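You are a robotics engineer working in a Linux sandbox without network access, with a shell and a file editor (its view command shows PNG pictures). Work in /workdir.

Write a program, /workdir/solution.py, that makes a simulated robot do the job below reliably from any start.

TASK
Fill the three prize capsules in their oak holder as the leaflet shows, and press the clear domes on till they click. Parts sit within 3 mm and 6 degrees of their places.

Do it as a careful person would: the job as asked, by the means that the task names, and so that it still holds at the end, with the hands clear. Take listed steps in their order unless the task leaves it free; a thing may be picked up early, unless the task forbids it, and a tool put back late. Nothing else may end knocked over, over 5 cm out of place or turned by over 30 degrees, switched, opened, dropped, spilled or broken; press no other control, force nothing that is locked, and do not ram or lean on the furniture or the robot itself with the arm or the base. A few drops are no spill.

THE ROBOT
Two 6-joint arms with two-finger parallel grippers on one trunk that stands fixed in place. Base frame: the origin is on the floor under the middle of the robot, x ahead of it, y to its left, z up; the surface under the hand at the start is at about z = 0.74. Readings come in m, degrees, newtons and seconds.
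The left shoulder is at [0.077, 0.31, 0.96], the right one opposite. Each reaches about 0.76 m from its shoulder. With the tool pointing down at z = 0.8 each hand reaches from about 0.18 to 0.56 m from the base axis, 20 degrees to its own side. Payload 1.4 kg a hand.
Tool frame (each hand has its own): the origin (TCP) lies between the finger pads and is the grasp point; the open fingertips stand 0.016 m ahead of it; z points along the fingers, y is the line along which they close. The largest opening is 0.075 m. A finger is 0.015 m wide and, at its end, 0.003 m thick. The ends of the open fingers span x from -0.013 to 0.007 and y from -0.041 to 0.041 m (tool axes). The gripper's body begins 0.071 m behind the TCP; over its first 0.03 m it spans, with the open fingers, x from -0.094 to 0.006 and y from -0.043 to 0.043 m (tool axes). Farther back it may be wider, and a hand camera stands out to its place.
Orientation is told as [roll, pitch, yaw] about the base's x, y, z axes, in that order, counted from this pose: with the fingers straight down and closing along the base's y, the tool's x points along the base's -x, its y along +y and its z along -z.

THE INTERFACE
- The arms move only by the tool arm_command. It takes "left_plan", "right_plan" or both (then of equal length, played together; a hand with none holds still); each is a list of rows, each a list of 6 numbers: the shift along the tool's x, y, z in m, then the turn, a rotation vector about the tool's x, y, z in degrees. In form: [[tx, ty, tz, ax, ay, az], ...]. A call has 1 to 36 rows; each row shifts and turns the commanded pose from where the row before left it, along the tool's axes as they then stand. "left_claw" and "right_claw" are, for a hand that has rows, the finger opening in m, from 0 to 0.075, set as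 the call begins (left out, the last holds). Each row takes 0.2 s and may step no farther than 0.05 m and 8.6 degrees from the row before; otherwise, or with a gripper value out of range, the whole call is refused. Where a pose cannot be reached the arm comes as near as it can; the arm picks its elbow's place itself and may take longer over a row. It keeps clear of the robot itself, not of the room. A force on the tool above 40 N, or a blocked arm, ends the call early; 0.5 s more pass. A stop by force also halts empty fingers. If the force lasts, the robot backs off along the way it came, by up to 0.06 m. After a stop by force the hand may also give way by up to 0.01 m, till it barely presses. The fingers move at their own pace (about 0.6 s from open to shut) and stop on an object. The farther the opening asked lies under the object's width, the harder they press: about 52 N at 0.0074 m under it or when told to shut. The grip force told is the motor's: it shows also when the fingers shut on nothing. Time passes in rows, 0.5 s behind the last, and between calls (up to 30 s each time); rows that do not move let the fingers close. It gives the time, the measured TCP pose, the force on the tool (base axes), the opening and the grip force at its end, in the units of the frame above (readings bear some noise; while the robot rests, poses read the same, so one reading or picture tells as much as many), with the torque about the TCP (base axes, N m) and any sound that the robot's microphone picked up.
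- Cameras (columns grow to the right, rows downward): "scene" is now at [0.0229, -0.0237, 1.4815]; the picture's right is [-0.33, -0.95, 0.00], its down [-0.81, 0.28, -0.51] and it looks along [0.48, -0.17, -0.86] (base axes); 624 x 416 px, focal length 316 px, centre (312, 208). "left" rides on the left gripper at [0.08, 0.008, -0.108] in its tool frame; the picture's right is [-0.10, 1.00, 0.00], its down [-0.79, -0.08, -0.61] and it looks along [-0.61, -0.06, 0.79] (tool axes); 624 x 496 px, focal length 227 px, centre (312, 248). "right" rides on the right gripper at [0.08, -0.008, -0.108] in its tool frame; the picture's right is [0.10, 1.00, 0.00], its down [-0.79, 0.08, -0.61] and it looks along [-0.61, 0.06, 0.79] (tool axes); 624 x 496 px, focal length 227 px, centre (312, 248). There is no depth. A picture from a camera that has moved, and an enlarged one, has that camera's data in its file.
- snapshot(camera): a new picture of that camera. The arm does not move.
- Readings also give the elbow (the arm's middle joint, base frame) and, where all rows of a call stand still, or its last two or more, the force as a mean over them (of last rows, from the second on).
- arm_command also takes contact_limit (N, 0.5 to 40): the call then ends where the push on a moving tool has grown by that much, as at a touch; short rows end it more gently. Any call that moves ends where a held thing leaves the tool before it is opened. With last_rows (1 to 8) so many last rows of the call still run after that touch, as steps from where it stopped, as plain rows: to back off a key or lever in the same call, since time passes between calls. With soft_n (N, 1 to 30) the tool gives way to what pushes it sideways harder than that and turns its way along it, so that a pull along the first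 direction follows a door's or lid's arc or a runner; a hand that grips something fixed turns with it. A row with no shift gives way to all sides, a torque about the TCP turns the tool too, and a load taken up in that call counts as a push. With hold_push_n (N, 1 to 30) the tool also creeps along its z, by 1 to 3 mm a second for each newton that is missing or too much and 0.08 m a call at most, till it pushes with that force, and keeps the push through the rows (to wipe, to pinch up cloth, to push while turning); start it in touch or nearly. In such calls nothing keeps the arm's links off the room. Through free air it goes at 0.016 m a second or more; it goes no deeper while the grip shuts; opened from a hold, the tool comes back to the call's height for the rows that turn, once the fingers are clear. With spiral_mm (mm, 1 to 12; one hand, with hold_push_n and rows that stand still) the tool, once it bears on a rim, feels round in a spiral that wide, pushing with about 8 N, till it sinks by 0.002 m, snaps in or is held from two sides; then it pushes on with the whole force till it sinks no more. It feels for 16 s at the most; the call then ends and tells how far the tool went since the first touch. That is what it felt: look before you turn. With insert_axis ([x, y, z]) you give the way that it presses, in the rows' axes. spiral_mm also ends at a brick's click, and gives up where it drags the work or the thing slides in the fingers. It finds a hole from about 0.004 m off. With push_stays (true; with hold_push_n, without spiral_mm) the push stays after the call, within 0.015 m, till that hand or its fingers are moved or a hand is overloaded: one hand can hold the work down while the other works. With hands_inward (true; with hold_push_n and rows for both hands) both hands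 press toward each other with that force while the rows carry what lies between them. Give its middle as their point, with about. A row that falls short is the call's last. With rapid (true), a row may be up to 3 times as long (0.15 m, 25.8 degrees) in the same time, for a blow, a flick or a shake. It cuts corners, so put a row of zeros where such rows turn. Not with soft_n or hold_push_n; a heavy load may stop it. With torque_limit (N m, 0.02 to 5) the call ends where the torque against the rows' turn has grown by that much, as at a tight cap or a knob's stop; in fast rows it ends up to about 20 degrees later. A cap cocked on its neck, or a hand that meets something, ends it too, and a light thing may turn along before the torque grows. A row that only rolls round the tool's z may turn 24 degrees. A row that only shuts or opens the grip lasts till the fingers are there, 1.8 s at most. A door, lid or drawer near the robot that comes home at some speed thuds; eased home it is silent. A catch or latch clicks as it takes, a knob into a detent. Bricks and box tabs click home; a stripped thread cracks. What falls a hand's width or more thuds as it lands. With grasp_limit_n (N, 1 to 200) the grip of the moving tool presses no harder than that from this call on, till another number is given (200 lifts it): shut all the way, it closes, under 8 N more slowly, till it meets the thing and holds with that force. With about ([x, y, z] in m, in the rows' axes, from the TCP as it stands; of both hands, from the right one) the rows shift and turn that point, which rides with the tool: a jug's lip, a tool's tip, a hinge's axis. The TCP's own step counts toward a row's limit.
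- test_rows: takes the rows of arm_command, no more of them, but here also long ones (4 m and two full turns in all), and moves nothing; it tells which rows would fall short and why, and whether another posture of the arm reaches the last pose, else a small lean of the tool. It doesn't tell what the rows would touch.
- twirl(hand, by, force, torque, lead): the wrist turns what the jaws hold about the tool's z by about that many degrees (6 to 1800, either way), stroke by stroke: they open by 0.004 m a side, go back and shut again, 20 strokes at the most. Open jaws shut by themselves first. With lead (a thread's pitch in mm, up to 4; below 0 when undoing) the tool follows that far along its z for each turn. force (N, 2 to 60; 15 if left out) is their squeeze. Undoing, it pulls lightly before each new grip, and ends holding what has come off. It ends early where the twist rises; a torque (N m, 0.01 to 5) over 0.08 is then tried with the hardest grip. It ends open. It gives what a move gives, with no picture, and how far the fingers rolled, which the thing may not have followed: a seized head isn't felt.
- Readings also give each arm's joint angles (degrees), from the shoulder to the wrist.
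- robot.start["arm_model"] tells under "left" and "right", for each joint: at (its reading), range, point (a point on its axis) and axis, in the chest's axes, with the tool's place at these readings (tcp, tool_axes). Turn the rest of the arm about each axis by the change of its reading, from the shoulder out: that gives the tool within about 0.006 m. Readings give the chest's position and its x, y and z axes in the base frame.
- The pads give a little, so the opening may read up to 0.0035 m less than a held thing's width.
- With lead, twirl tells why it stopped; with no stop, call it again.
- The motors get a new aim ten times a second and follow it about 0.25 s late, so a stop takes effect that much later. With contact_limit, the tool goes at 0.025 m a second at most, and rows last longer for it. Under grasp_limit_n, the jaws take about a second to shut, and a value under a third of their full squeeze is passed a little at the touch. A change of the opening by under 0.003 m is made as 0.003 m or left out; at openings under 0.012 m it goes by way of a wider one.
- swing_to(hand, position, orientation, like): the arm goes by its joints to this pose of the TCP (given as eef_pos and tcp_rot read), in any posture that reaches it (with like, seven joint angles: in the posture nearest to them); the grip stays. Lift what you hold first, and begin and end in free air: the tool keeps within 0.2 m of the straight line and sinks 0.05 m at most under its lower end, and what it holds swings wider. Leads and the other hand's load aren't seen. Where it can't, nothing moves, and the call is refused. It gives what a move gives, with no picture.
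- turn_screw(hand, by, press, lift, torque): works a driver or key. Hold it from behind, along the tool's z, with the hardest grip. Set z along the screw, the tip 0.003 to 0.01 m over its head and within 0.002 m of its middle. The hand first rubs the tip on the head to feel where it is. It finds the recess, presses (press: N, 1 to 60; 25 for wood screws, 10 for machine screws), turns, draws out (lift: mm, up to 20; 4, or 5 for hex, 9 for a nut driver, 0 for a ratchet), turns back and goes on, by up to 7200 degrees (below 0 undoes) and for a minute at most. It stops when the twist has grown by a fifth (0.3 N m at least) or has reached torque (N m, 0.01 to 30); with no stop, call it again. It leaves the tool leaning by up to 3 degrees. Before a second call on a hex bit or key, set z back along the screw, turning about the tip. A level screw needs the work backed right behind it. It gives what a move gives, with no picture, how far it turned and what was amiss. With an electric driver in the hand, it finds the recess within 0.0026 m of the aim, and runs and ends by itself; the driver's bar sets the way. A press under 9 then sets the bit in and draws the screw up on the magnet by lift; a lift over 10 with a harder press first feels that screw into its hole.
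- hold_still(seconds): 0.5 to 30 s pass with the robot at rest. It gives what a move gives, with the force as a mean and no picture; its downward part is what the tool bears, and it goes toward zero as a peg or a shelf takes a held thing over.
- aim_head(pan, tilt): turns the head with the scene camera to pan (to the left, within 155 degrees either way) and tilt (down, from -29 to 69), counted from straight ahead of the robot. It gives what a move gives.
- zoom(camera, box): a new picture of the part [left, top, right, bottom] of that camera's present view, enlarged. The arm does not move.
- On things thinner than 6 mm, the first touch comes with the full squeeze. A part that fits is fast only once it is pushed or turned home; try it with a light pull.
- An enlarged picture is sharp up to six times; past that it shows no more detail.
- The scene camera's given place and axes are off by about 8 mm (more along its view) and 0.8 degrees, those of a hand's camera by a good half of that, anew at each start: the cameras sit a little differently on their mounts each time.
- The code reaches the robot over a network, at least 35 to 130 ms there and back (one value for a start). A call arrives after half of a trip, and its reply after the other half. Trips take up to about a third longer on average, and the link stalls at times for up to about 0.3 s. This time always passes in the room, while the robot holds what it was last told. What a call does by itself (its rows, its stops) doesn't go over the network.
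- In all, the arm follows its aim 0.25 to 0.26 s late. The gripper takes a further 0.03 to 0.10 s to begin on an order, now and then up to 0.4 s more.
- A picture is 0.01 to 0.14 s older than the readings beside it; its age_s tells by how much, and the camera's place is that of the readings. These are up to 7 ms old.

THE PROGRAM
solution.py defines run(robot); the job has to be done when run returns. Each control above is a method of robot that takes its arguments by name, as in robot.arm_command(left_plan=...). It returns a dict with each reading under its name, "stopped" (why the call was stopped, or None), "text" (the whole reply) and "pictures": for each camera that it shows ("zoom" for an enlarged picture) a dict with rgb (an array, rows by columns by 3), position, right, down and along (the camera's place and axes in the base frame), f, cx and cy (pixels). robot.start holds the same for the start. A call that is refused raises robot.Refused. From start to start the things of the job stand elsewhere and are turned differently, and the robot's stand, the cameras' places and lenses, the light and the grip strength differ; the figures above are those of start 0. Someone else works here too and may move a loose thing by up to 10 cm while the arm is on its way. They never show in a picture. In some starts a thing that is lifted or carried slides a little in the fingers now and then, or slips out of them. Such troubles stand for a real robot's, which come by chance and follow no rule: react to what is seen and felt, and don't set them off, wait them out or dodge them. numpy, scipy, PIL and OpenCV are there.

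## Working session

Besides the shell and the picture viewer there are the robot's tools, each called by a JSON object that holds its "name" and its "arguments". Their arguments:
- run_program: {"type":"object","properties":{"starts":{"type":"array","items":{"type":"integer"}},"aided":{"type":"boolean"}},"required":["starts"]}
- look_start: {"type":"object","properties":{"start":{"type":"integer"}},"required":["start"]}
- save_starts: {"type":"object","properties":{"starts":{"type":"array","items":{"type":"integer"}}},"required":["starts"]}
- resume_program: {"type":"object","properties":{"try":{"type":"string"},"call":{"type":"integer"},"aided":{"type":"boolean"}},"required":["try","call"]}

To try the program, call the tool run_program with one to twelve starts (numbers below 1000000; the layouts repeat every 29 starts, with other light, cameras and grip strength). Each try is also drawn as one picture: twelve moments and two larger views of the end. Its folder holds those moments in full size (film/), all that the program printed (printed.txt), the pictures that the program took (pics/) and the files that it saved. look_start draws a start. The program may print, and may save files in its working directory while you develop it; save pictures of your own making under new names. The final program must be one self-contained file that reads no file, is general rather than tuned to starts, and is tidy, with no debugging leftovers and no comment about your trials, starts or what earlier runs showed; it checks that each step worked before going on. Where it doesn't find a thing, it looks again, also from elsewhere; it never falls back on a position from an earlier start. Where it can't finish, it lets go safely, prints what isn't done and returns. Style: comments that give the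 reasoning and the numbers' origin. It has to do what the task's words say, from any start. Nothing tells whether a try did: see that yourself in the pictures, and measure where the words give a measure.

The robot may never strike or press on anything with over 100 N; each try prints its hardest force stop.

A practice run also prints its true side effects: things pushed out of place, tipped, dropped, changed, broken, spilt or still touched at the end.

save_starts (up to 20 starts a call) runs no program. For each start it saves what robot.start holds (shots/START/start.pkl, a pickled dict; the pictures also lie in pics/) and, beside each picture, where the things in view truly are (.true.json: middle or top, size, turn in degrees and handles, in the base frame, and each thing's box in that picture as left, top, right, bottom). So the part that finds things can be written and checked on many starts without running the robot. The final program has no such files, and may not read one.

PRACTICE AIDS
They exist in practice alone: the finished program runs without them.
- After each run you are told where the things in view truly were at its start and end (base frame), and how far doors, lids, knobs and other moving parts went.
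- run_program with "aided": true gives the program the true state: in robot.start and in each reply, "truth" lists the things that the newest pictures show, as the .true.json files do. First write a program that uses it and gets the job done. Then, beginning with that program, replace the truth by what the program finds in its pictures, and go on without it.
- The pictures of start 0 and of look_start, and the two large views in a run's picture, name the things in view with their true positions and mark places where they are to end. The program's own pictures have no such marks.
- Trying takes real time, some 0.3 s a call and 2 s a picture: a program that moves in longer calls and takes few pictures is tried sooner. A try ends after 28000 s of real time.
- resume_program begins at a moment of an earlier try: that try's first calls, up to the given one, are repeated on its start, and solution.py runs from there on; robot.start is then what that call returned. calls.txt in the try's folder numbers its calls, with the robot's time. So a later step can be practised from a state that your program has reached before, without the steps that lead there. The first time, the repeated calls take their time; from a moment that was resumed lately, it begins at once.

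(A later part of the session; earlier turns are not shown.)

```bash
cd /workdir && ls -la . src dev && wc -l src/*.py && cat src/a_base.py src/b_shapes.py
```

```text
.:
total 188
drwxr-xr-x  9 agent agent  4096 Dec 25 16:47 .
drwxr-xr-x 22 root  root   4096 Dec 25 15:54 ..
drwxr-xr-x  2 agent agent  4096 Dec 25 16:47 dev
-rw-r--r--  1 agent agent   681 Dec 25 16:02 mont.py
drwxr-xr-x  2 agent agent  4096 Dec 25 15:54 pics
drwxr-xr-x 27 agent agent  4096 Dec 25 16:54 runs
drwxr-xr-x 31 agent agent  4096 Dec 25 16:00 shots
-rw-r--r--  1 agent agent 43028 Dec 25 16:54 solution.py
drwxr-xr-x  2 agent agent  4096 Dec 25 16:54 src
drwxr-xr-x  3 agent agent  4096 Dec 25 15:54 start0
-rw-r--r--  1 agent agent   635 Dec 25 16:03 t1.py
-rw-r--r--  1 agent agent  2007 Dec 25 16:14 t10.py
-rw-r--r--  1 agent agent  1375 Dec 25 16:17 t11.py
-rw-r--r--  1 agent agent   373 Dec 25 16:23 t12.py
-rw-r--r--  1 agent agent   789 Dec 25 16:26 t13.py
-rw-r--r--  1 agent agent   482 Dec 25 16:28 t14.py
-rw-r--r--  1 agent agent   187 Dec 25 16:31 t15.py
-rw-r--r--  1 agent agent  1057 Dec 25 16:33 t16.py
-rw-r--r--  1 agent agent  1610 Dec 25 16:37 t17.py
-rw-r--r--  1 agent agent  2036 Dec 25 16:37 t18.py
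-rw-r--r--  1 agent agent  1223 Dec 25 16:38 t19.py
-rw-r--r--  1 agent agent   395 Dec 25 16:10 t2.py
-rw-r--r--  1 agent agent   727 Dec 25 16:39 t20.py
-rw-r--r--  1 agent agent  1277 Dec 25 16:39 t21.py
-rw-r--r--  1 agent agent  1835 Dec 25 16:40 t22.py
-rw-r--r--  1 agent agent   802 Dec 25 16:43 t23.py
-rw-r--r--  1 agent agent  1135 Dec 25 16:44 t24.py
-rw-r--r--  1 agent agent   549 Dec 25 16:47 t25.py
-rw-r--r--  1 agent agent   649 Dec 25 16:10 t3.py
-rw-r--r--  1 agent agent  1454 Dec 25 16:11 t4.py
-rw-r--r--  1 agent agent  1598 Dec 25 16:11 t5.py
-rw-r--r--  1 agent agent  2570 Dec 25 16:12 t6.py
-rw-r--r--  1 agent agent   288 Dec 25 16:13 t7.py
-rw-r--r--  1 agent agent  1492 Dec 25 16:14 t8.py
-rw-r--r--  1 agent agent   870 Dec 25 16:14 t9.py
-rw-r--r--  1 agent agent   812 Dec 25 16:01 tab.py
drwxr-xr-x  2 agent agent  4096 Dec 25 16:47 tmp

dev:
total 60
drwxr-xr-x 2 agent agent 4096 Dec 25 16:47 .
drwxr-xr-x 9 agent agent 4096 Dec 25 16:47 ..
-rwxr-xr-x 1 agent agent  162 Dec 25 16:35 build.sh
-rw-r--r-- 1 agent agent 2697 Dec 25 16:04 ex1.py
-rw-r--r-- 1 agent agent 2289 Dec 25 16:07 ex2.py
-rw-r--r-- 1 agent agent 1302 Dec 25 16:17 ex3.py
-rw-r--r-- 1 agent agent  828 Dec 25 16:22 ex4.py
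-rw-r--r-- 1 agent agent 2043 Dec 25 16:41 ex5.py
-rw-r--r-- 1 agent agent 2039 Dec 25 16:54 ex6.py
-rw-r--r-- 1 agent agent 3792 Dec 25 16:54 exc.py
-rw-r--r-- 1 agent agent 1829 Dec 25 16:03 kin.py
-rw-r--r-- 1 agent agent  625 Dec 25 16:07 mv.py
-rw-r--r-- 1 agent agent  446 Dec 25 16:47 see.py
-rw-r--r-- 1 agent agent 3149 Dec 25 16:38 util.py
-rw-r--r-- 1 agent agent 1597 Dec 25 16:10 vis0.py

src:
total 56
drwxr-xr-x 2 agent agent  4096 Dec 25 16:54 .
drwxr-xr-x 9 agent agent  4096 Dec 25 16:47 ..
-rw-r--r-- 1 agent agent  3300 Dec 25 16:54 a_base.py
-rw-r--r-- 1 agent agent  4465 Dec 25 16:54 b_shapes.py
-rw-r--r-- 1 agent agent 13267 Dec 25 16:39 c_vision.py
-rw-r--r-- 1 agent agent 14467 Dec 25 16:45 d_arm.py
-rw-r--r-- 1 agent agent  1698 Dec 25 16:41 e_table.py
  107 src/a_base.py
  100 src/b_shapes.py
  275 src/c_vision.py
  281 src/d_arm.py
   36 src/e_table.py
  799 total
"""Fill three prize capsules in their oak holder and click the domes on.

The head camera maps the table, with the holder as its yardstick. The arms' readings are
degrees off, so each arm is calibrated by looking at the holder, and every grasp and every
fit is aimed with the hand camera, which sees part, fingers and holder in one picture.
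Lengths are in m and angles in radians unless a name or comment says otherwise.
"""
import numpy as np
import cv2
from scipy import ndimage
from scipy.optimize import least_squares
from scipy.spatial.transform import Rotation

MM = 0.001
DEG = np.pi / 180
UP = np.array([0.0, 0.0, 1.0])
POINTING_DOWN = np.diag([-1.0, 1.0, -1.0])  # the tool's axes at zero roll, pitch and yaw
TABLE = 0.74  # height of the table top, from the task

# The leaflet, from left to right as one faces the holder's label: cup colour and its charm.
# It shows each charm in the middle of its cup, with the loop pointing away from the label.
LEAFLET = (("pink", "star"), ("green", "heart"), ("blue", "flower"))

# Sizes of the holder and the parts, measured in enlarged pictures.
HOLDER_HALF = (36.3 * MM, 125.3 * MM)
HOLDER_HEIGHT = 20 * MM
HOLE_PITCH, HOLE_RADIUS, HOLE_DEPTH = 75 * MM, 18.3 * MM, 9 * MM
CAPSULE_RADIUS, HALF_HEIGHT = 22 * MM, 28 * MM  # cup and dome alike
CUP_SHOULDER, CUP_FLOOR, CUP_MOUTH = 22 * MM, 2 * MM, 17.9 * MM
CHARM_HEIGHT = 12 * MM


class Trouble(Exception):
    """A step didn't work; the job looks at the table again and retries."""


# ---------------------------------------------------------------- poses (4 x 4 matrices)

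def turn(vector):
    """Rotation matrix of a rotation vector."""
    return cv2.Rodrigues(np.asarray(vector, float))[0]


def turn_of(matrix):
    return Rotation.from_matrix(matrix).as_rotvec()


def pose(position=(0, 0, 0), rotation=np.eye(3)):
    result = np.eye(4)
    result[:3, :3], result[:3, 3] = rotation, position
    return result


def inverse(t):
    return pose(-t[:3, :3].T @ t[:3, 3], t[:3, :3].T)


def apply(t, points):
    return np.asarray(points) @ t[:3, :3].T + t[:3, 3]


def nudged(t, step):
    """The pose shifted by step[:3] and turned about its own origin by step[3:] (world axes)."""
    return pose(t[:3, 3] + step[:3], turn(step[3:]) @ t[:3, :3])


def shifted(t, shift):
    return pose(t[:3, 3] + shift, t[:3, :3])


def gap(start, end):
    """The step that nudges one pose into another."""
    return np.r_[end[:3, 3] - start[:3, 3], turn_of(end[:3, :3] @ start[:3, :3].T)]


def upright(position, yaw=0.0):
    return pose(position, turn(UP * yaw))


def yaw_of(t):
    return np.arctan2(t[1, 0], t[0, 0])


def tilt_of(t):
    return np.arccos(np.clip(t[2, 2], -1, 1))


def wrap(angle):
    return (angle + np.pi) % (2 * np.pi) - np.pi


def apart(a, b):
    """Horizontal distance of two poses."""
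    return np.linalg.norm(a[:2, 3] - b[:2, 3])


def spread(across, height, tilt, yaw):
    """Standard deviations of a pose, from mm and degrees."""
    return np.array([across * MM, across * MM, height * MM, tilt * DEG, tilt * DEG, yaw * DEG])


def tool_pose(reply, side):
    """The TCP's pose as the motors read it."""
    angles = Rotation.from_euler("xyz", reply[side + "_tcp_rot"], degrees=True)
    return pose(reply[side + "_eef_pos"], angles.as_matrix() @ POINTING_DOWN)


# ---------------------------------------------------------------- shapes

class Shape:
    """A thing as convex pieces (for its outline) and closed edges that show from above.

    The origin lies in the middle of its foot. hue is in degrees, after white balance.
    """

    def __init__(self, name, pieces, creases=(), hue=None, hue_range=0, chroma=0, clear=False):
        self.name, self.pieces, self.creases, self.clear = name, pieces, creases, clear
        self.hue, self.hue_range, self.chroma = hue, hue_range, chroma
        self.points = np.vstack(pieces)
        self.height = self.points[:, 2].max()
        self.radius = np.hypot(self.points[:, 0], self.points[:, 1]).max()


def ring(radius, z, y=0.0, count=48):
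    angle = np.linspace(0, 2 * np.pi, count, endpoint=False)
    return np.c_[radius * np.cos(angle), y + radius * np.sin(angle), np.full(count, z)]


def lathe(*profile):
    """A convex round piece from (radius, height) pairs in mm."""
    return np.vstack([ring(r * MM, z * MM) for r, z in profile])


def holder_shape():
    top = np.array([[x * HOLDER_HALF[0], y * HOLDER_HALF[1], HOLDER_HEIGHT]
                    for x, y in ((-1, -1), (1, -1), (1, 1), (-1, 1))])
    holes = [ring(HOLE_RADIUS, HOLDER_HEIGHT, k * HOLE_PITCH) for k in (1, 0, -1)]
    return Shape("holder", [np.vstack([top, top - UP * 18.2 * MM])], [top] + holes)


def cup_shape(colour, hue):
    foot, band = lathe((17.8, 0), (17.8, 12.7)), lathe((22, 12.7), (22, 22))
    spigot = lathe((19.7, 22), (19.7, 26.4), (18.8, 28))
    return Shape(colour + " cup", [foot, band, spigot], [ring(CUP_MOUTH, HALF_HEIGHT)],
                 hue, 22, 0.22)


def dome_shape():
    """A short tube under a flattened half ball; its inner wall shows through the outer one."""
    angles = np.linspace(0, 88 * DEG, 14)
    walls = [lathe((r, 0), *zip(r * np.cos(angles), 11.5 + (top - 11.5) * np.sin(angles)))
             for r, top in ((22, 28), (19.8, 26.7))]
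    return Shape("dome", walls, clear=True)


def charm_shape(name, sectors, loop, hue, hue_range):
    """A puffy charm: its outline (convex sectors, mm, loop toward +x) shrinks to both faces."""
    layers = ((0, 0.79), (2.9, 1), (9.1, 1), (12, 0.79))
    pieces = [np.vstack([np.c_[sector * scale, np.full(len(sector), z)] for z, scale in layers]) * MM
              for sector in sectors]
    shape = Shape(name, pieces, (), hue, hue_range, 0.3)
    shape.loop = np.array([loop, 0, 6]) * MM
    return shape


def five_fold(first, radii):
    """Five like sectors; the radii (mm) spread evenly over 72 degrees from the first angle on."""
    return [np.vstack([[0, 0], np.c_[radii * np.cos(a), radii * np.sin(a)]])
            for a in (np.linspace(first + 72 * k, first + 72 * (k + 1), len(radii)) * DEG for k in range(5))]


def heart_sectors(width=0.72, length=0.79, middle=2.0):
    """The common heart curve, cut where it is hollow."""
    t = np.linspace(0, np.pi, 25)
    x = (13 * np.cos(t) - 5 * np.cos(2 * t) - 2 * np.cos(3 * t) - np.cos(4 * t)) * length + middle
    half = np.c_[x, 16 * np.sin(t) ** 3 * width]
    return [np.vstack([[0, 0], part * [1, side]]) for side in (1, -1)
            for part in (half[:18], half[17:21], half[20:])]


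HOLDER = holder_shape()
DOME = dome_shape()
CUPS = {"pink": cup_shape("pink", 340), "green": cup_shape("green", 130),
        "blue": cup_shape("blue", 217)}
PETAL = np.array([7.5, 10, 11.15, 11.8, 12, 11.8, 11.15, 10, 7.5])
CHARMS = {"star": charm_shape("star", five_fold(-36, np.array([6.1, 12, 6.1])), 13, 52, 12),
          "heart": charm_shape("heart", heart_sectors(), 10, 358, 9),
          "flower": charm_shape("flower", five_fold(-18, PETAL), 13, 18, 10)}


def finger(side, opening):
    """A finger in tool axes, as seen from the side: a wedge whose +x edge is straight.

    Each row is a cut: z, the slanting edge's x and the thickness, in mm.
    """
    cuts = ((16.5, -5, 2.9), (-10, -28, 7.6), (-37, -56, 18), (-50, -92, 24), (-71, -92, 24))
    corners = [np.array([[x, side * (opening / MM / 2 + y), z] for x in (6, far) for y in (0, thick)])
               for z, far, thick in cuts]
    return [np.vstack(pair) * MM for pair in zip(corners, corners[1:])]


def hand_pieces(opening):
    """What hides things from the hand camera: both fingers and the gripper's body."""
    body = np.array([[x, y, z] for x in (6, -94) for y in (-50, 50) for z in (-62, -90)]) * MM
    return finger(1, opening) + finger(-1, opening) + [body]
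```

```bash
cd /workdir && cat src/c_vision.py
```

```text
# ---------------------------------------------------------------- pictures

def given_camera(picture):
    axes = np.c_[picture["right"], picture["down"], picture["along"]]
    return pose(picture["position"], Rotation.from_matrix(axes).as_matrix())


def enlarged(robot, name, camera, focal, centre, points):
    """A picture of that camera which just holds the points, enlarged six times at the most."""
    local = apply(inverse(camera), points)
    pixels = np.clip(centre + focal * local[:, :2] / np.maximum(local[:, 2:], 5 * MM), 0, 2 * centre)
    low, high = pixels.min(0), pixels.max(0)
    half = centre * np.clip(((high - low) / 2 / centre).max(), 1 / 6, 1)
    middle = np.clip((low + high) / 2, half, 2 * centre - half)
    box = [float(value) for value in (*(middle - half), *(middle + half))]
    return robot.zoom(camera=name, box=box)["pictures"]["zoom"]


def around(shape, where, margin):
    """Corners of a box that holds the thing with a margin."""
    low, high = shape.points.min(0) - margin, shape.points.max(0) + margin
    return apply(where, np.stack(np.meshgrid(*zip(low, high)), -1).reshape(-1, 3))


def white_balance(picture):
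    """Gains that make the table, which fills most of the picture, grey."""
    table = np.median(picture["rgb"].reshape(-1, 3), 0)
    return table.mean() / table


class View:
    """A picture with the best known pose of its camera; gains take out its colour cast."""

    def __init__(self, picture, camera, gains=(1, 1, 1)):
        self.rgb = picture["rgb"].astype(np.float32) * np.float32(gains)
        self.focal, self.centre = picture["f"], np.array([picture["cx"], picture["cy"]])
        self.size = np.array(self.rgb.shape[1::-1])
        self.camera = camera
        smooth = cv2.GaussianBlur(self.rgb, (0, 0), 0.8)
        self.tone = np.sqrt(smooth + 8)  # the root lets edges in shadow count as well
        red, green, blue = cv2.split(smooth)
        a, b = red - (green + blue) / 2, (green - blue) * 0.866
        self.hue = np.degrees(np.arctan2(b, a))  # glare adds white, which leaves the hue alone
        self.chroma = np.hypot(a, b) / (smooth.max(2) + 20)
        self.grains, self.colours = {}, {}

    def local(self, points):
        return (np.asarray(points) - self.camera[:3, 3]) @ self.camera[:3, :3]

    def project(self, points):
        local = self.local(points)
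        return self.centre + self.focal * local[..., :2] / np.maximum(local[..., 2:], 5 * MM)

    def rays(self, pixels):
        flat = (np.asarray(pixels, float) - self.centre) / self.focal
        return np.concatenate([flat, np.ones_like(flat[..., :1])], -1) @ self.camera[:3, :3].T

    def on_level(self, pixels, z):
        rays, eye = self.rays(pixels), self.camera[:3, 3]
        return eye + rays * (z - eye[2]) / rays[..., 2:]

    def scale(self, point):
        """Pixels per metre at that point."""
        return self.focal / self.local(point)[2]

    def shows(self, pixels, margin=2):
        return np.all((pixels > margin) & (pixels < self.size - margin), -1)

    def likeness(self, shape):
        """From 0 to 1 for each pixel: how well it has that thing's colour."""
        if shape not in self.colours:
            off = np.abs((self.hue - shape.hue + 180) % 360 - 180) / shape.hue_range
            strong = np.clip(self.chroma / shape.chroma * 1.5 - 1, 0, 1)
            self.colours[shape] = np.clip(2.5 - 2 * off, 0, 1) * strong
        return self.colours[shape]

    def grain(self, width):
        """The way that edges run, as cosine and sine of twice their angle; faint ones count too."""
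        width = round(width)
        if width not in self.grains:
            grey = cv2.GaussianBlur(self.tone.mean(2), (0, 0), 0.35 * width)
            down, right = np.gradient(grey)
            field = np.dstack([right ** 2 - down ** 2, 2 * right * down])
            self.grains[width] = field / (right ** 2 + down ** 2 + (0.12 / width) ** 2)[..., None]
        return self.grains[width]

    def uncovered(self, pieces):
        """1 where none of these convex pieces covers the picture, else 0."""
        mask = np.ones(self.rgb.shape[:2], np.float32)
        for piece in pieces:
            cv2.fillConvexPoly(mask, np.int32(hull_of(self.project(piece))), 0)
        return mask


def sample(image, pixels):
    """Image values at an array (rows, columns, 2) of pixel places; a pixel's middle is at .5."""
    return cv2.remap(image, (pixels - 0.5).astype(np.float32), None, cv2.INTER_LINEAR,
                     borderMode=cv2.BORDER_REPLICATE)


def hull_order(pixels):
    return cv2.convexHull(pixels.astype(np.float32), returnPoints=False)[:, 0]


def hull_of(pixels):
    return pixels[hull_order(pixels)]


def outward(polygon):
    along = np.roll(polygon, -1, 0) - polygon
    length = np.linalg.norm(along, axis=1) + 1e-9
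    return np.c_[along[:, 1], -along[:, 0]] / length[:, None], length


def outside(polygon, pixels):
    """How far pixels lie outside a convex polygon (below 0 inside)."""
    normals = outward(polygon)[0]
    return (pixels @ normals.T - (polygon * normals).sum(1)).max(-1)


def placed(shape, where):
    return [apply(where, piece) for piece in shape.pieces]


def edges_of(view, shape, where, count):
    """Points on the edges that the thing shows: (own place, normal in the picture, is outline)."""
    pixels = [view.project(piece) for piece in placed(shape, where)]
    orders = [hull_order(p) for p in pixels]
    hulls = [p[order] for p, order in zip(pixels, orders)]
    loops = [piece[order] for piece, order in zip(shape.pieces, orders)] + list(shape.creases)
    spacing = max(outward(hull_of(np.vstack(hulls)))[1].sum() / count, 1.0)
    points, normals, outline = [], [], []
    for i, loop in enumerate(loops):
        normal, length = outward(view.project(apply(where, loop)))
        ends = np.cumsum(length)
        run = np.arange(spacing / 2, ends[-1], max(spacing, ends[-1] / (4 * count)))
        side = np.searchsorted(ends, run)
        share = 1 - (ends[side] - run) / length[side]
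        at = loop[side] + share[:, None] * (np.roll(loop, -1, 0)[side] - loop[side])
        seen = view.project(apply(where, at))
        keep = np.ones(len(at), bool)
        for j, hull in enumerate(hulls):
            if i < len(hulls) and j != i and not shape.clear:
                keep &= outside(hull, seen) > 0.3
        if i >= len(hulls):  # where a crease runs along the outline, it counts once
            keep &= np.min([outside(hull, seen) for hull in hulls], 0) < -1.5
        points.append(at[keep])
        normals.append(normal[side][keep])
        outline.append(np.full(keep.sum(), i < len(hulls)))
    return np.vstack(points), np.vstack(normals), np.concatenate(outline)


def visible_edges(view, shape, where, blockers=(), count=240):
    points, normals, outline = edges_of(view, shape, where, count)
    world = apply(where, points)
    keep = view.shows(view.project(world)) & ~hidden(view, world, blockers)
    return points[keep], normals[keep], outline[keep]


def hidden(view, points, blockers, margin=0.8 * MM):
    """Which points lie behind the front of a blocker (a convex piece in the world)."""
    seen, depth = view.project(points), view.local(points)[:, 2]
    result = np.zeros(len(points), bool)
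    for piece in blockers:
        front = view.local(piece)[:, 2].min()
        if front > 10 * MM:
            near = outside(hull_of(view.project(piece)), seen) < 1.5 + margin * view.focal / depth
            result |= near & (depth > front)
    return result


def slopes(image, pixels, normals, reach):
    """The image's slope along each normal: (offsets, slopes by point, offset and channel)."""
    step = 0.5 if reach < 6 else 1.0
    offsets = np.arange(-np.ceil(reach) - 2 * step, np.ceil(reach) + 2.1 * step, step)
    values = sample(image, pixels[:, None] + normals[:, None] * offsets[None, :, None])
    values = values.reshape(len(pixels), len(offsets), -1)
    return offsets[1:-1], (values[:, 2:] - values[:, :-2]) / (2 * step)


def peaks(offsets, strength, reach):
    """The nearest strong peak of each row, to a fraction of a pixel: (offset, strength)."""
    middle = strength[:, 1:-1]
    is_peak = (middle >= strength[:, :-2]) & (middle >= strength[:, 2:])
    merit = is_peak * np.sqrt(np.maximum(middle, 0)) * np.exp(-0.5 * (offsets[1:-1] / reach) ** 2)
    rows, best = np.arange(len(strength)), merit.argmax(1) + 1
    before, top, after = (strength[rows, best + k] for k in (-1, 0, 1))
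    fine = np.clip((before - after) / np.minimum(2 * (before - 2 * top + after), -1e-9), -0.5, 0.5)
    return offsets[best] + fine * (offsets[1] - offsets[0]), top * (merit.max(1) > 0)


class Fit:
    """Where a thing was found. support: share of its visible edges that the picture has too."""

    def __init__(self, where, support=0.0, count=0, information=np.zeros((6, 6))):
        self.where, self.support, self.count, self.information = where, support, count, information


def fit(view, shape, guess, sigma, reach, blockers=(), start=None):
    """Move a thing's model till its edges lie on the picture's.

    guess and sigma are what is known beforehand; edges are sought up to reach (m) away.
    While the reach is long only the thing's own colour counts, so other edges don't lure it.
    """
    where = guess if start is None else start
    scale = view.scale(where[:3, 3])
    last = max(2.0, 0.5 * MM * scale)
    reach = max(reach * scale, last)
    reaches = np.r_[np.geomspace(reach, last, 2 + int(3 * np.log(reach / last))), last, last]
    colour = None if shape.hue is None else cv2.GaussianBlur(view.likeness(shape), (0, 0), 1.0)
    for reach in reaches:
        points, normals, outline = visible_edges(view, shape, where, blockers)
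        if len(points) < 15:
            return Fit(where)
        pixels = view.project(apply(where, points))
        if colour is not None and reach > 1.6 * last:
            offsets, slope = slopes(colour, pixels, normals, reach)
            offset, strength = peaks(offsets, -slope[..., 0], reach)
            found = (strength > 0.06) & outline
        else:
            offsets, slope = slopes(view.tone, pixels, normals, reach)
            offset, strength = peaks(offsets, np.linalg.norm(slope, axis=2), reach)
            found = strength > 0.12
        targets = pixels + normals * offset[:, None]
        for _ in range(4):
            world = apply(where, points)
            local = view.local(world)
            miss = ((targets - view.project(world)) * normals).sum(1)
            pull = np.c_[normals, -(normals * local[:, :2]).sum(1) / local[:, 2]]
            pull = (pull * view.focal / local[:, 2:]) @ view.camera[:3, :3].T
            jacobian = np.c_[pull, np.cross(world - where[:3, 3], pull)]
            # Neighbouring points err alike, so each is trusted only to half the reach.
            weight = found / (1 + (miss / (0.3 * reach)) ** 2) ** 2 / (0.5 * reach) ** 2
            information = jacobian.T @ (jacobian * weight[:, None])
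            step = np.linalg.solve(information + np.diag(sigma ** -2.0),
                                   jacobian.T @ (weight * miss) + gap(where, guess) / sigma ** 2)
            where = nudged(where, step)
    return Fit(where, np.mean(found & (np.abs(miss) < 0.45 * last)), len(points), information)


def search(view, shape, guess, reach, step, blockers=()):
    """Try the thing at every point of a level grid round the guess; gives the best (score, pose).

    The score, up to 1, is for edges that run the right way and, where the thing has a colour,
    for that colour just inside its outline and not outside.
    """
    ticks = np.arange(-reach, reach + step / 2, step)
    shifts = np.stack(np.meshgrid(ticks, ticks, [0.0]), -1).reshape(-1, 3)
    points, normals, outline = edges_of(view, shape, guess, 48)
    pixels = view.project(apply(guess, points) + shifts[:, None])
    slack = max(1.5, step * view.scale(guess[:3, 3]))
    known = sample(view.uncovered(blockers), pixels) * view.shows(pixels)
    doubled = np.c_[normals[:, 0] ** 2 - normals[:, 1] ** 2, 2 * normals[:, 0] * normals[:, 1]]
    merit = (sample(view.grain(slack), pixels) * doubled).sum(-1)
    if shape.hue is not None:
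        colour = view.likeness(shape)
        inner, outer = (sample(colour, pixels + k * slack * normals) for k in (-1.5, 1.5))
        merit = np.where(outline, 0.3 * merit + 0.7 * (inner - outer), merit)
    scores = (merit * known).sum(1) / np.maximum(known.sum(1), 0.6 * len(points))
    return scores.max(), shifted(guess, shifts[scores.argmax()])


def hunt(view, shape, guesses, sigma, reach, step, blockers=(), keep=6):
    """Search round each guess and fit the most promising finds; gives the fits, best first."""
    finds = sorted((search(view, shape, guess, reach, step, blockers) for guess in guesses),
                   key=lambda find: -find[0])
    fits = [fit(view, shape, where, sigma, 1.5 * step, blockers) for _, where in finds[:keep]]
    return sorted(fits, key=lambda found: -found.support)


def variants(where, rises=(0,), yaws=(0,)):
    """The pose raised by each rise (mm) and turned by each yaw (degrees)."""
    return [nudged(where, np.r_[UP * rise * MM, UP * yaw * DEG]) for rise in rises for yaw in yaws]
```

```bash
cd /workdir && cat src/d_arm.py
```

```text
# ---------------------------------------------------------------- arms

JOINTS = [0, 1, 3, 4, 5, 6]  # the third of the seven readings belongs to no joint


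class Chain:
    """An arm's kinematics as robot.start gives them; works on many poses at once."""

    def __init__(self, model, chest):
        self.zero, self.limits = np.radians(model["at"])[JOINTS], np.radians(model["range"])[JOINTS]
        self.points = np.array(model["point"])[JOINTS] + chest
        self.axes = np.array(model["axis"])[JOINTS]
        self.axes /= np.linalg.norm(self.axes, axis=1)[:, None]
        axes = Rotation.from_matrix(np.transpose(model["tool_axes"])).as_matrix()
        self.tool = pose(np.array(model["tcp"]) + chest, axes)
        self.twists = np.zeros((6, 4, 4))
        for twist, axis, point in zip(self.twists, self.axes, self.points):
            twist[:3, :3], twist[:3, 3] = np.cross(np.eye(3), axis), np.cross(point, axis)

    def forward(self, joints):
        """Tool poses (n, 4, 4) and their Jacobians (n, 6, 6)."""
        frames = np.tile(np.eye(4), (len(joints), 1, 1))
        axes, points = np.zeros((2, len(joints), 6, 3))
        for j, twist in enumerate(self.twists):
            axes[:, j] = frames[:, :3, :3] @ self.axes[j]
            points[:, j] = frames[:, :3, :3] @ self.points[j] + frames[:, :3, 3]
            angle = (joints[:, j] - self.zero[j])[:, None, None]
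            frames = frames @ (np.eye(4) + np.sin(angle) * twist + (1 - np.cos(angle)) * (twist @ twist))
        tools = frames @ self.tool
        levers = np.cross(axes, tools[:, None, :3, 3] - points)
        return tools, np.concatenate([levers, axes], 2).transpose(0, 2, 1)

    def solve(self, targets, joints=None):
        """Joint angles for the poses, elbow up, and which poses they do reach."""
        if joints is None:
            azimuth = self.azimuth(targets)
            joints = np.tile(np.radians([0, 30, 90, 40, 90, 0]), (len(targets), 1))
            joints[:, 0], joints[:, 5] = -azimuth, wrap(heading_of(targets) - azimuth)
        for _ in range(25):
            tools, jacobians = self.forward(joints)
            turns = turn_of(targets[:, :3, :3] @ tools[:, :3, :3].transpose(0, 2, 1))
            miss = np.c_[targets[:, :3, 3] - tools[:, :3, 3], turns]
            if np.abs(miss).max() < 1e-5:
                break
            across = jacobians.transpose(0, 2, 1)
            step = np.linalg.solve(across @ jacobians + 2e-5 * np.eye(6), across @ miss[..., None])[..., 0]
            joints = joints + step / np.maximum(1, np.abs(step).max(1, keepdims=True) / 0.4)
        return joints, np.abs(miss).max(1) < 0.3 * MM

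    def azimuth(self, poses):
        return np.arctan2(poses[..., 1, 3] - self.points[0, 1], poses[..., 0, 3] - self.points[0, 0])


def heading_of(tools):
    """Where the hand faces: 0 when it closes along y with its camera on the robot's side."""
    return np.arctan2(-tools[..., 0, 1], tools[..., 1, 1])


def hand_axes(heading, lean):
    """The tool's axes with the fingertips leaning forward, away from the camera's side."""
    return turn(UP * heading) @ turn([0, -lean, 0]) @ POINTING_DOWN


class Arm:
    """One arm with its camera. All poses that go in and out are true ones, as far as known.

    errors holds what the readings miss: the base's pose (6), each joint's offset (6), each
    joint's give under the hand's weight (6) and the camera's pose on the hand (6).
    """

    # What the task leads one to expect of these errors.
    EXPECTED = np.r_[spread(12, 6, 0.5, 1.5), np.full(6, 2 * DEG), np.full(6, 2 * DEG),
                     spread(5, 5, 0.5, 0.5)]

    def __init__(self, robot, side):
        self.robot, self.side = robot, side
        self.chain = Chain(robot.start["arm_model"][side], np.array(robot.start["chest position"]))
        picture = robot.start["pictures"][side]
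        self.lens = picture["f"], np.array([picture["cx"], picture["cy"]])
        self.mount = inverse(tool_pose(robot.start, side)) @ given_camera(picture)
        self.errors, self.sightings, self.gains = np.zeros(24), [], np.ones(3)
        self.parked = False
        self.note(robot.start)

    def note(self, reply):
        self.reply = reply
        self.reading, self.width = tool_pose(reply, self.side), reply[self.side + "_grip_width"]
        coarse = np.radians(reply[self.side + "_joint angles"])[None, JOINTS]
        self.joints = self.chain.solve(self.reading[None], coarse)[0][0]  # the pose has more digits
        return reply

    # ---- the error model

    def bent(self, joints, errors):
        """What is to be added to the joints' readings; a Jacobian's z row is the weight's lever."""
        return errors[6:12] + errors[12:18] * self.chain.forward(joints)[1][:, 2]

    def base(self, errors):
        foot = pose(self.chain.points[0])
        return nudged(foot, errors[:6]) @ inverse(foot)

    def tools_at(self, joints, errors):
        return self.base(errors) @ self.chain.forward(joints + self.bent(joints, errors))[0]

    def joints_for(self, tools):
        """The readings at which the tool truly has these poses, and which can be had."""
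        true, reached = self.chain.solve(inverse(self.base(self.errors)) @ tools)
        return true - self.bent(true - self.bent(true, self.errors), self.errors), reached

    def ease(self, tools):
        """For each pose, how far the joints stay from their stops (below 0: out of reach)."""
        joints, reached = self.joints_for(tools)
        room = np.minimum(joints - self.chain.limits[:, 0], self.chain.limits[:, 1] - joints)
        room[:, 2] -= 14 * DEG  # an arm that is all but straight can't be steered along its length
        return np.where(reached, room.min(1), -1.0)

    @property
    def tool(self):
        return self.tools_at(self.joints[None], self.errors)[0]

    @property
    def camera(self):
        return self.tool @ nudged(self.mount, self.errors[18:])

    def learn(self, view, found, true_place, on_hand=False):
        """Refit the errors, now that a thing of known place (on_hand: in tool axes) was seen."""
        # Backlash, which the model leaves out, is some 0.7 mm and 0.15 degrees at the holder.
        slack = spread(0.1, 0.1, 0.3, 0.3) if on_hand else spread(0.7, 0.7, 0.15, 0.15)
        doubt = np.linalg.inv(found.information + 1e-3 * np.eye(6)) + np.diag(slack ** 2)
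        weights = np.linalg.inv(np.linalg.cholesky(doubt))
        self.sightings.append((self.joints, inverse(view.camera) @ found.where, true_place, weights, on_hand))
        joints, seen, places, weights, on_hand = map(np.array, zip(*self.sightings))

        def misses(scaled):
            errors = scaled * self.EXPECTED
            tools = np.where(on_hand[:, None, None], np.eye(4), self.tools_at(joints, errors))
            poses = tools @ nudged(self.mount, errors[18:]) @ seen
            turns = turn_of(poses[:, :3, :3] @ places[:, :3, :3].transpose(0, 2, 1))
            miss = np.c_[poses[:, :3, 3] - places[:, :3, 3], turns]
            return np.r_[(weights @ miss[..., None]).ravel(), scaled]

        best = least_squares(misses, self.errors / self.EXPECTED, loss="soft_l1", f_scale=3, xtol=1e-4)
        self.errors = best.x * self.EXPECTED

    # ---- pictures

    def picture(self, points):
        """A picture, enlarged to just hold these points; that also exposes it for them."""
        for _ in range(5):  # a picture is older than the readings, so the arm has to be at rest
            before = self.reading
            self.rest(1)
            if np.all(np.abs(gap(before, self.reading)) < spread(0.5, 0.5, 0.2, 0.2)):
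                break
        return enlarged(self.robot, self.side, self.camera, *self.lens, points)

    def look(self, points):
        picture = self.picture(points)
        return View(picture, self.camera, self.gains)

    def blockers(self):
        return [apply(self.tool, piece) for piece in hand_pieces(self.width)]

    # ---- moves

    def send(self, rows, **options):
        self.parked = False
        if "claw" in options:
            options[self.side + "_claw"] = float(np.clip(options.pop("claw"), 0, 0.075))
        options[self.side + "_plan"] = [[float(value) for value in row] for row in rows]
        return self.note(self.robot.arm_command(**options))

    def rest(self, rows=2, **options):
        return self.send(np.zeros((rows, 6)), **options)

    def follow(self, readings, rest=2, **options):
        """Go through these poses (as read). The arm creeps on for 0.5 s, hence rows of rest."""
        rows = []
        for before, after in zip([self.reading] + readings, readings):
            step = inverse(before) @ after
            rows.append(np.r_[step[:3, 3], np.degrees(turn_of(step[:3, :3]))])
        rows += [np.zeros(6)] * rest
        for first in range(0, len(rows), 36):
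            if self.send(rows[first:first + 36], **options)["stopped"]:
                break
        return self.reply["stopped"]

    def reading_for(self, tool):
        return self.chain.forward(self.joints_for(tool[None])[0])[0][0]

    def line(self, tool, pace=20 * MM, **options):
        """Straight to the pose, by pace a row; gives why it was stopped, if it was."""
        way = gap(self.reading, self.reading_for(tool))
        count = int(max(np.linalg.norm(way[:3]) / pace, np.linalg.norm(way[3:]) / (6 * DEG))) + 1
        return self.follow([nudged(self.reading, way * (k + 1) / count) for k in range(count)], **options)

    def sweep(self, tool, pace=30 * MM, **options):
        """To the pose in an arc round the arm's base, which keeps both reach and wrist in range."""
        ends = []
        for end in (self.reading, self.reading_for(tool)):
            azimuth, heading = self.chain.azimuth(end), heading_of(end)
            radius = np.linalg.norm(end[:2, 3] - self.chain.points[0, :2])
            leaning = turn_of(turn(-UP * heading) @ end[:3, :3] @ POINTING_DOWN)
            ends.append(np.r_[radius, end[2, 3], azimuth, wrap(heading - azimuth), leaning])
        way = ends[1] - ends[0]
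        length = np.linalg.norm([way[0], way[1], way[2] * max(ends[0][0], ends[1][0])])
        turning = np.linalg.norm(np.r_[way[2] + way[3], way[4:]])
        count = int(1.5 * max(length / pace, turning / (7 * DEG))) + 1
        poses = []
        for share in np.linspace(0, 1, count + 1)[1:]:
            radius, z, azimuth, wrist, *leaning = ends[0] + way * share ** 2 * (3 - 2 * share)
            position = self.chain.points[0, :2] + radius * np.array([np.cos(azimuth), np.sin(azimuth)])
            poses.append(pose([*position, z], turn(UP * (azimuth + wrist)) @ turn(leaning) @ POINTING_DOWN))
        return self.follow(poses, **options)

    def settle(self, tool, within=0.5 * MM, tries=6):
        """Friction leaves the tool short of its aim, so what is left is commanded again."""
        for _ in range(tries):
            miss = gap(self.tool, tool)
            if np.linalg.norm(miss[:3]) < within and np.linalg.norm(miss[3:]) < within / 0.07:
                return
            if self.line(tool):
                raise Trouble("the %s arm met something" % self.side)

    # ---- calibration

    def viewpoints(self, holder, count):
        """Poses as unlike as may be, from which the whole holder shows above the fingertips."""
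        draws = np.random.default_rng(0).uniform([-0.12, -0.1, 0.12, -50 * DEG, 0],
                                                 [0.05, 0.1, 0.2, 50 * DEG, 35 * DEG], (1500, 5))
        tools = np.array([pose(holder[:3, 3] + draw[:3], hand_axes(self.chain.azimuth(holder) + draw[3], draw[4]))
                          for draw in draws])
        local = np.array([apply(inverse(tool @ self.mount) @ holder, HOLDER.points) for tool in tools])
        slant = local[..., :2] / local[..., 2:]  # tangents; the picture ends at 1.37 and 1.09
        tools = tools[np.all((slant > [-1.25, -0.95]) & (slant < [1.25, -0.15]), (1, 2))]
        tools = tools[self.ease(tools) > 12 * DEG]
        joints = self.joints_for(tools)[0] * [2, 2, 1, 1, 1, 0.6]  # the inner joints move the hand most
        chosen = [np.linalg.norm(joints - joints.mean(0), axis=1).argmin()]
        while len(chosen) < count:
            chosen.append(np.linalg.norm(joints[:, None] - joints[chosen], axis=2).min(1).argmax())
        return tools[chosen]

    def see_fingers(self):
        """Learn how the camera sits on the hand; gives whether the fingertips were made out."""
        tips = Shape("fingertips", [finger(side, self.width)[0] for side in (1, -1)])
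        roots = [np.array([[x, y, z] for x in (10, -60) for y in (-70, 70) for z in (-7, -30)]) * MM]
        view = View(self.picture(around(tips, self.tool, 8 * MM)), self.mount)
        found = hunt(view, tips, variants(np.eye(4), range(-12, 13, 3)), spread(6, 6, 0.5, 0.5),
                     12 * MM, 1 * MM, roots)[0]
        if found.support > 0.75:
            self.learn(view, found, np.eye(4), on_hand=True)
        return found.support > 0.75

    def calibrate(self, holder):
        fingers, views = False, 0
        for tool in self.viewpoints(holder, 10):
            self.sweep(tool, claw=0.075)
            fingers = fingers or self.see_fingers()
            # At first the holder may be 6 degrees and some centimetres from where it is expected.
            doubt = 8 * MM if views else 40 * MM
            picture = self.picture(around(HOLDER, holder, doubt))
            view = View(picture, self.camera)
            guesses = variants(holder, (-4, 0, 4)) if views else variants(holder, range(-32, 33, 8), range(-6, 7, 3))
            found = hunt(view, HOLDER, guesses, spread(30, 30, 6, 6), doubt, 2 * MM if views else 4 * MM,
                         self.blockers(), keep=10)[0]
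            if found.support > 0.72:
                if not views:
                    self.gains = white_balance(picture)
                self.learn(view, found, holder)
                views += 1
            if fingers and views >= 5:
                return
        raise Trouble("the %s hand's camera doesn't make out the holder or its fingers" % self.side)

    def park(self):
        """High up at the robot's side, out of the head camera's way and the other arm's."""
        if not self.parked:
            position = [0.22, 0.52 if self.side == "left" else -0.52, 1.0]
            self.note(self.robot.swing_to(hand=self.side, position=position, orientation=[0, 0, 0]))
            self.parked = True
```

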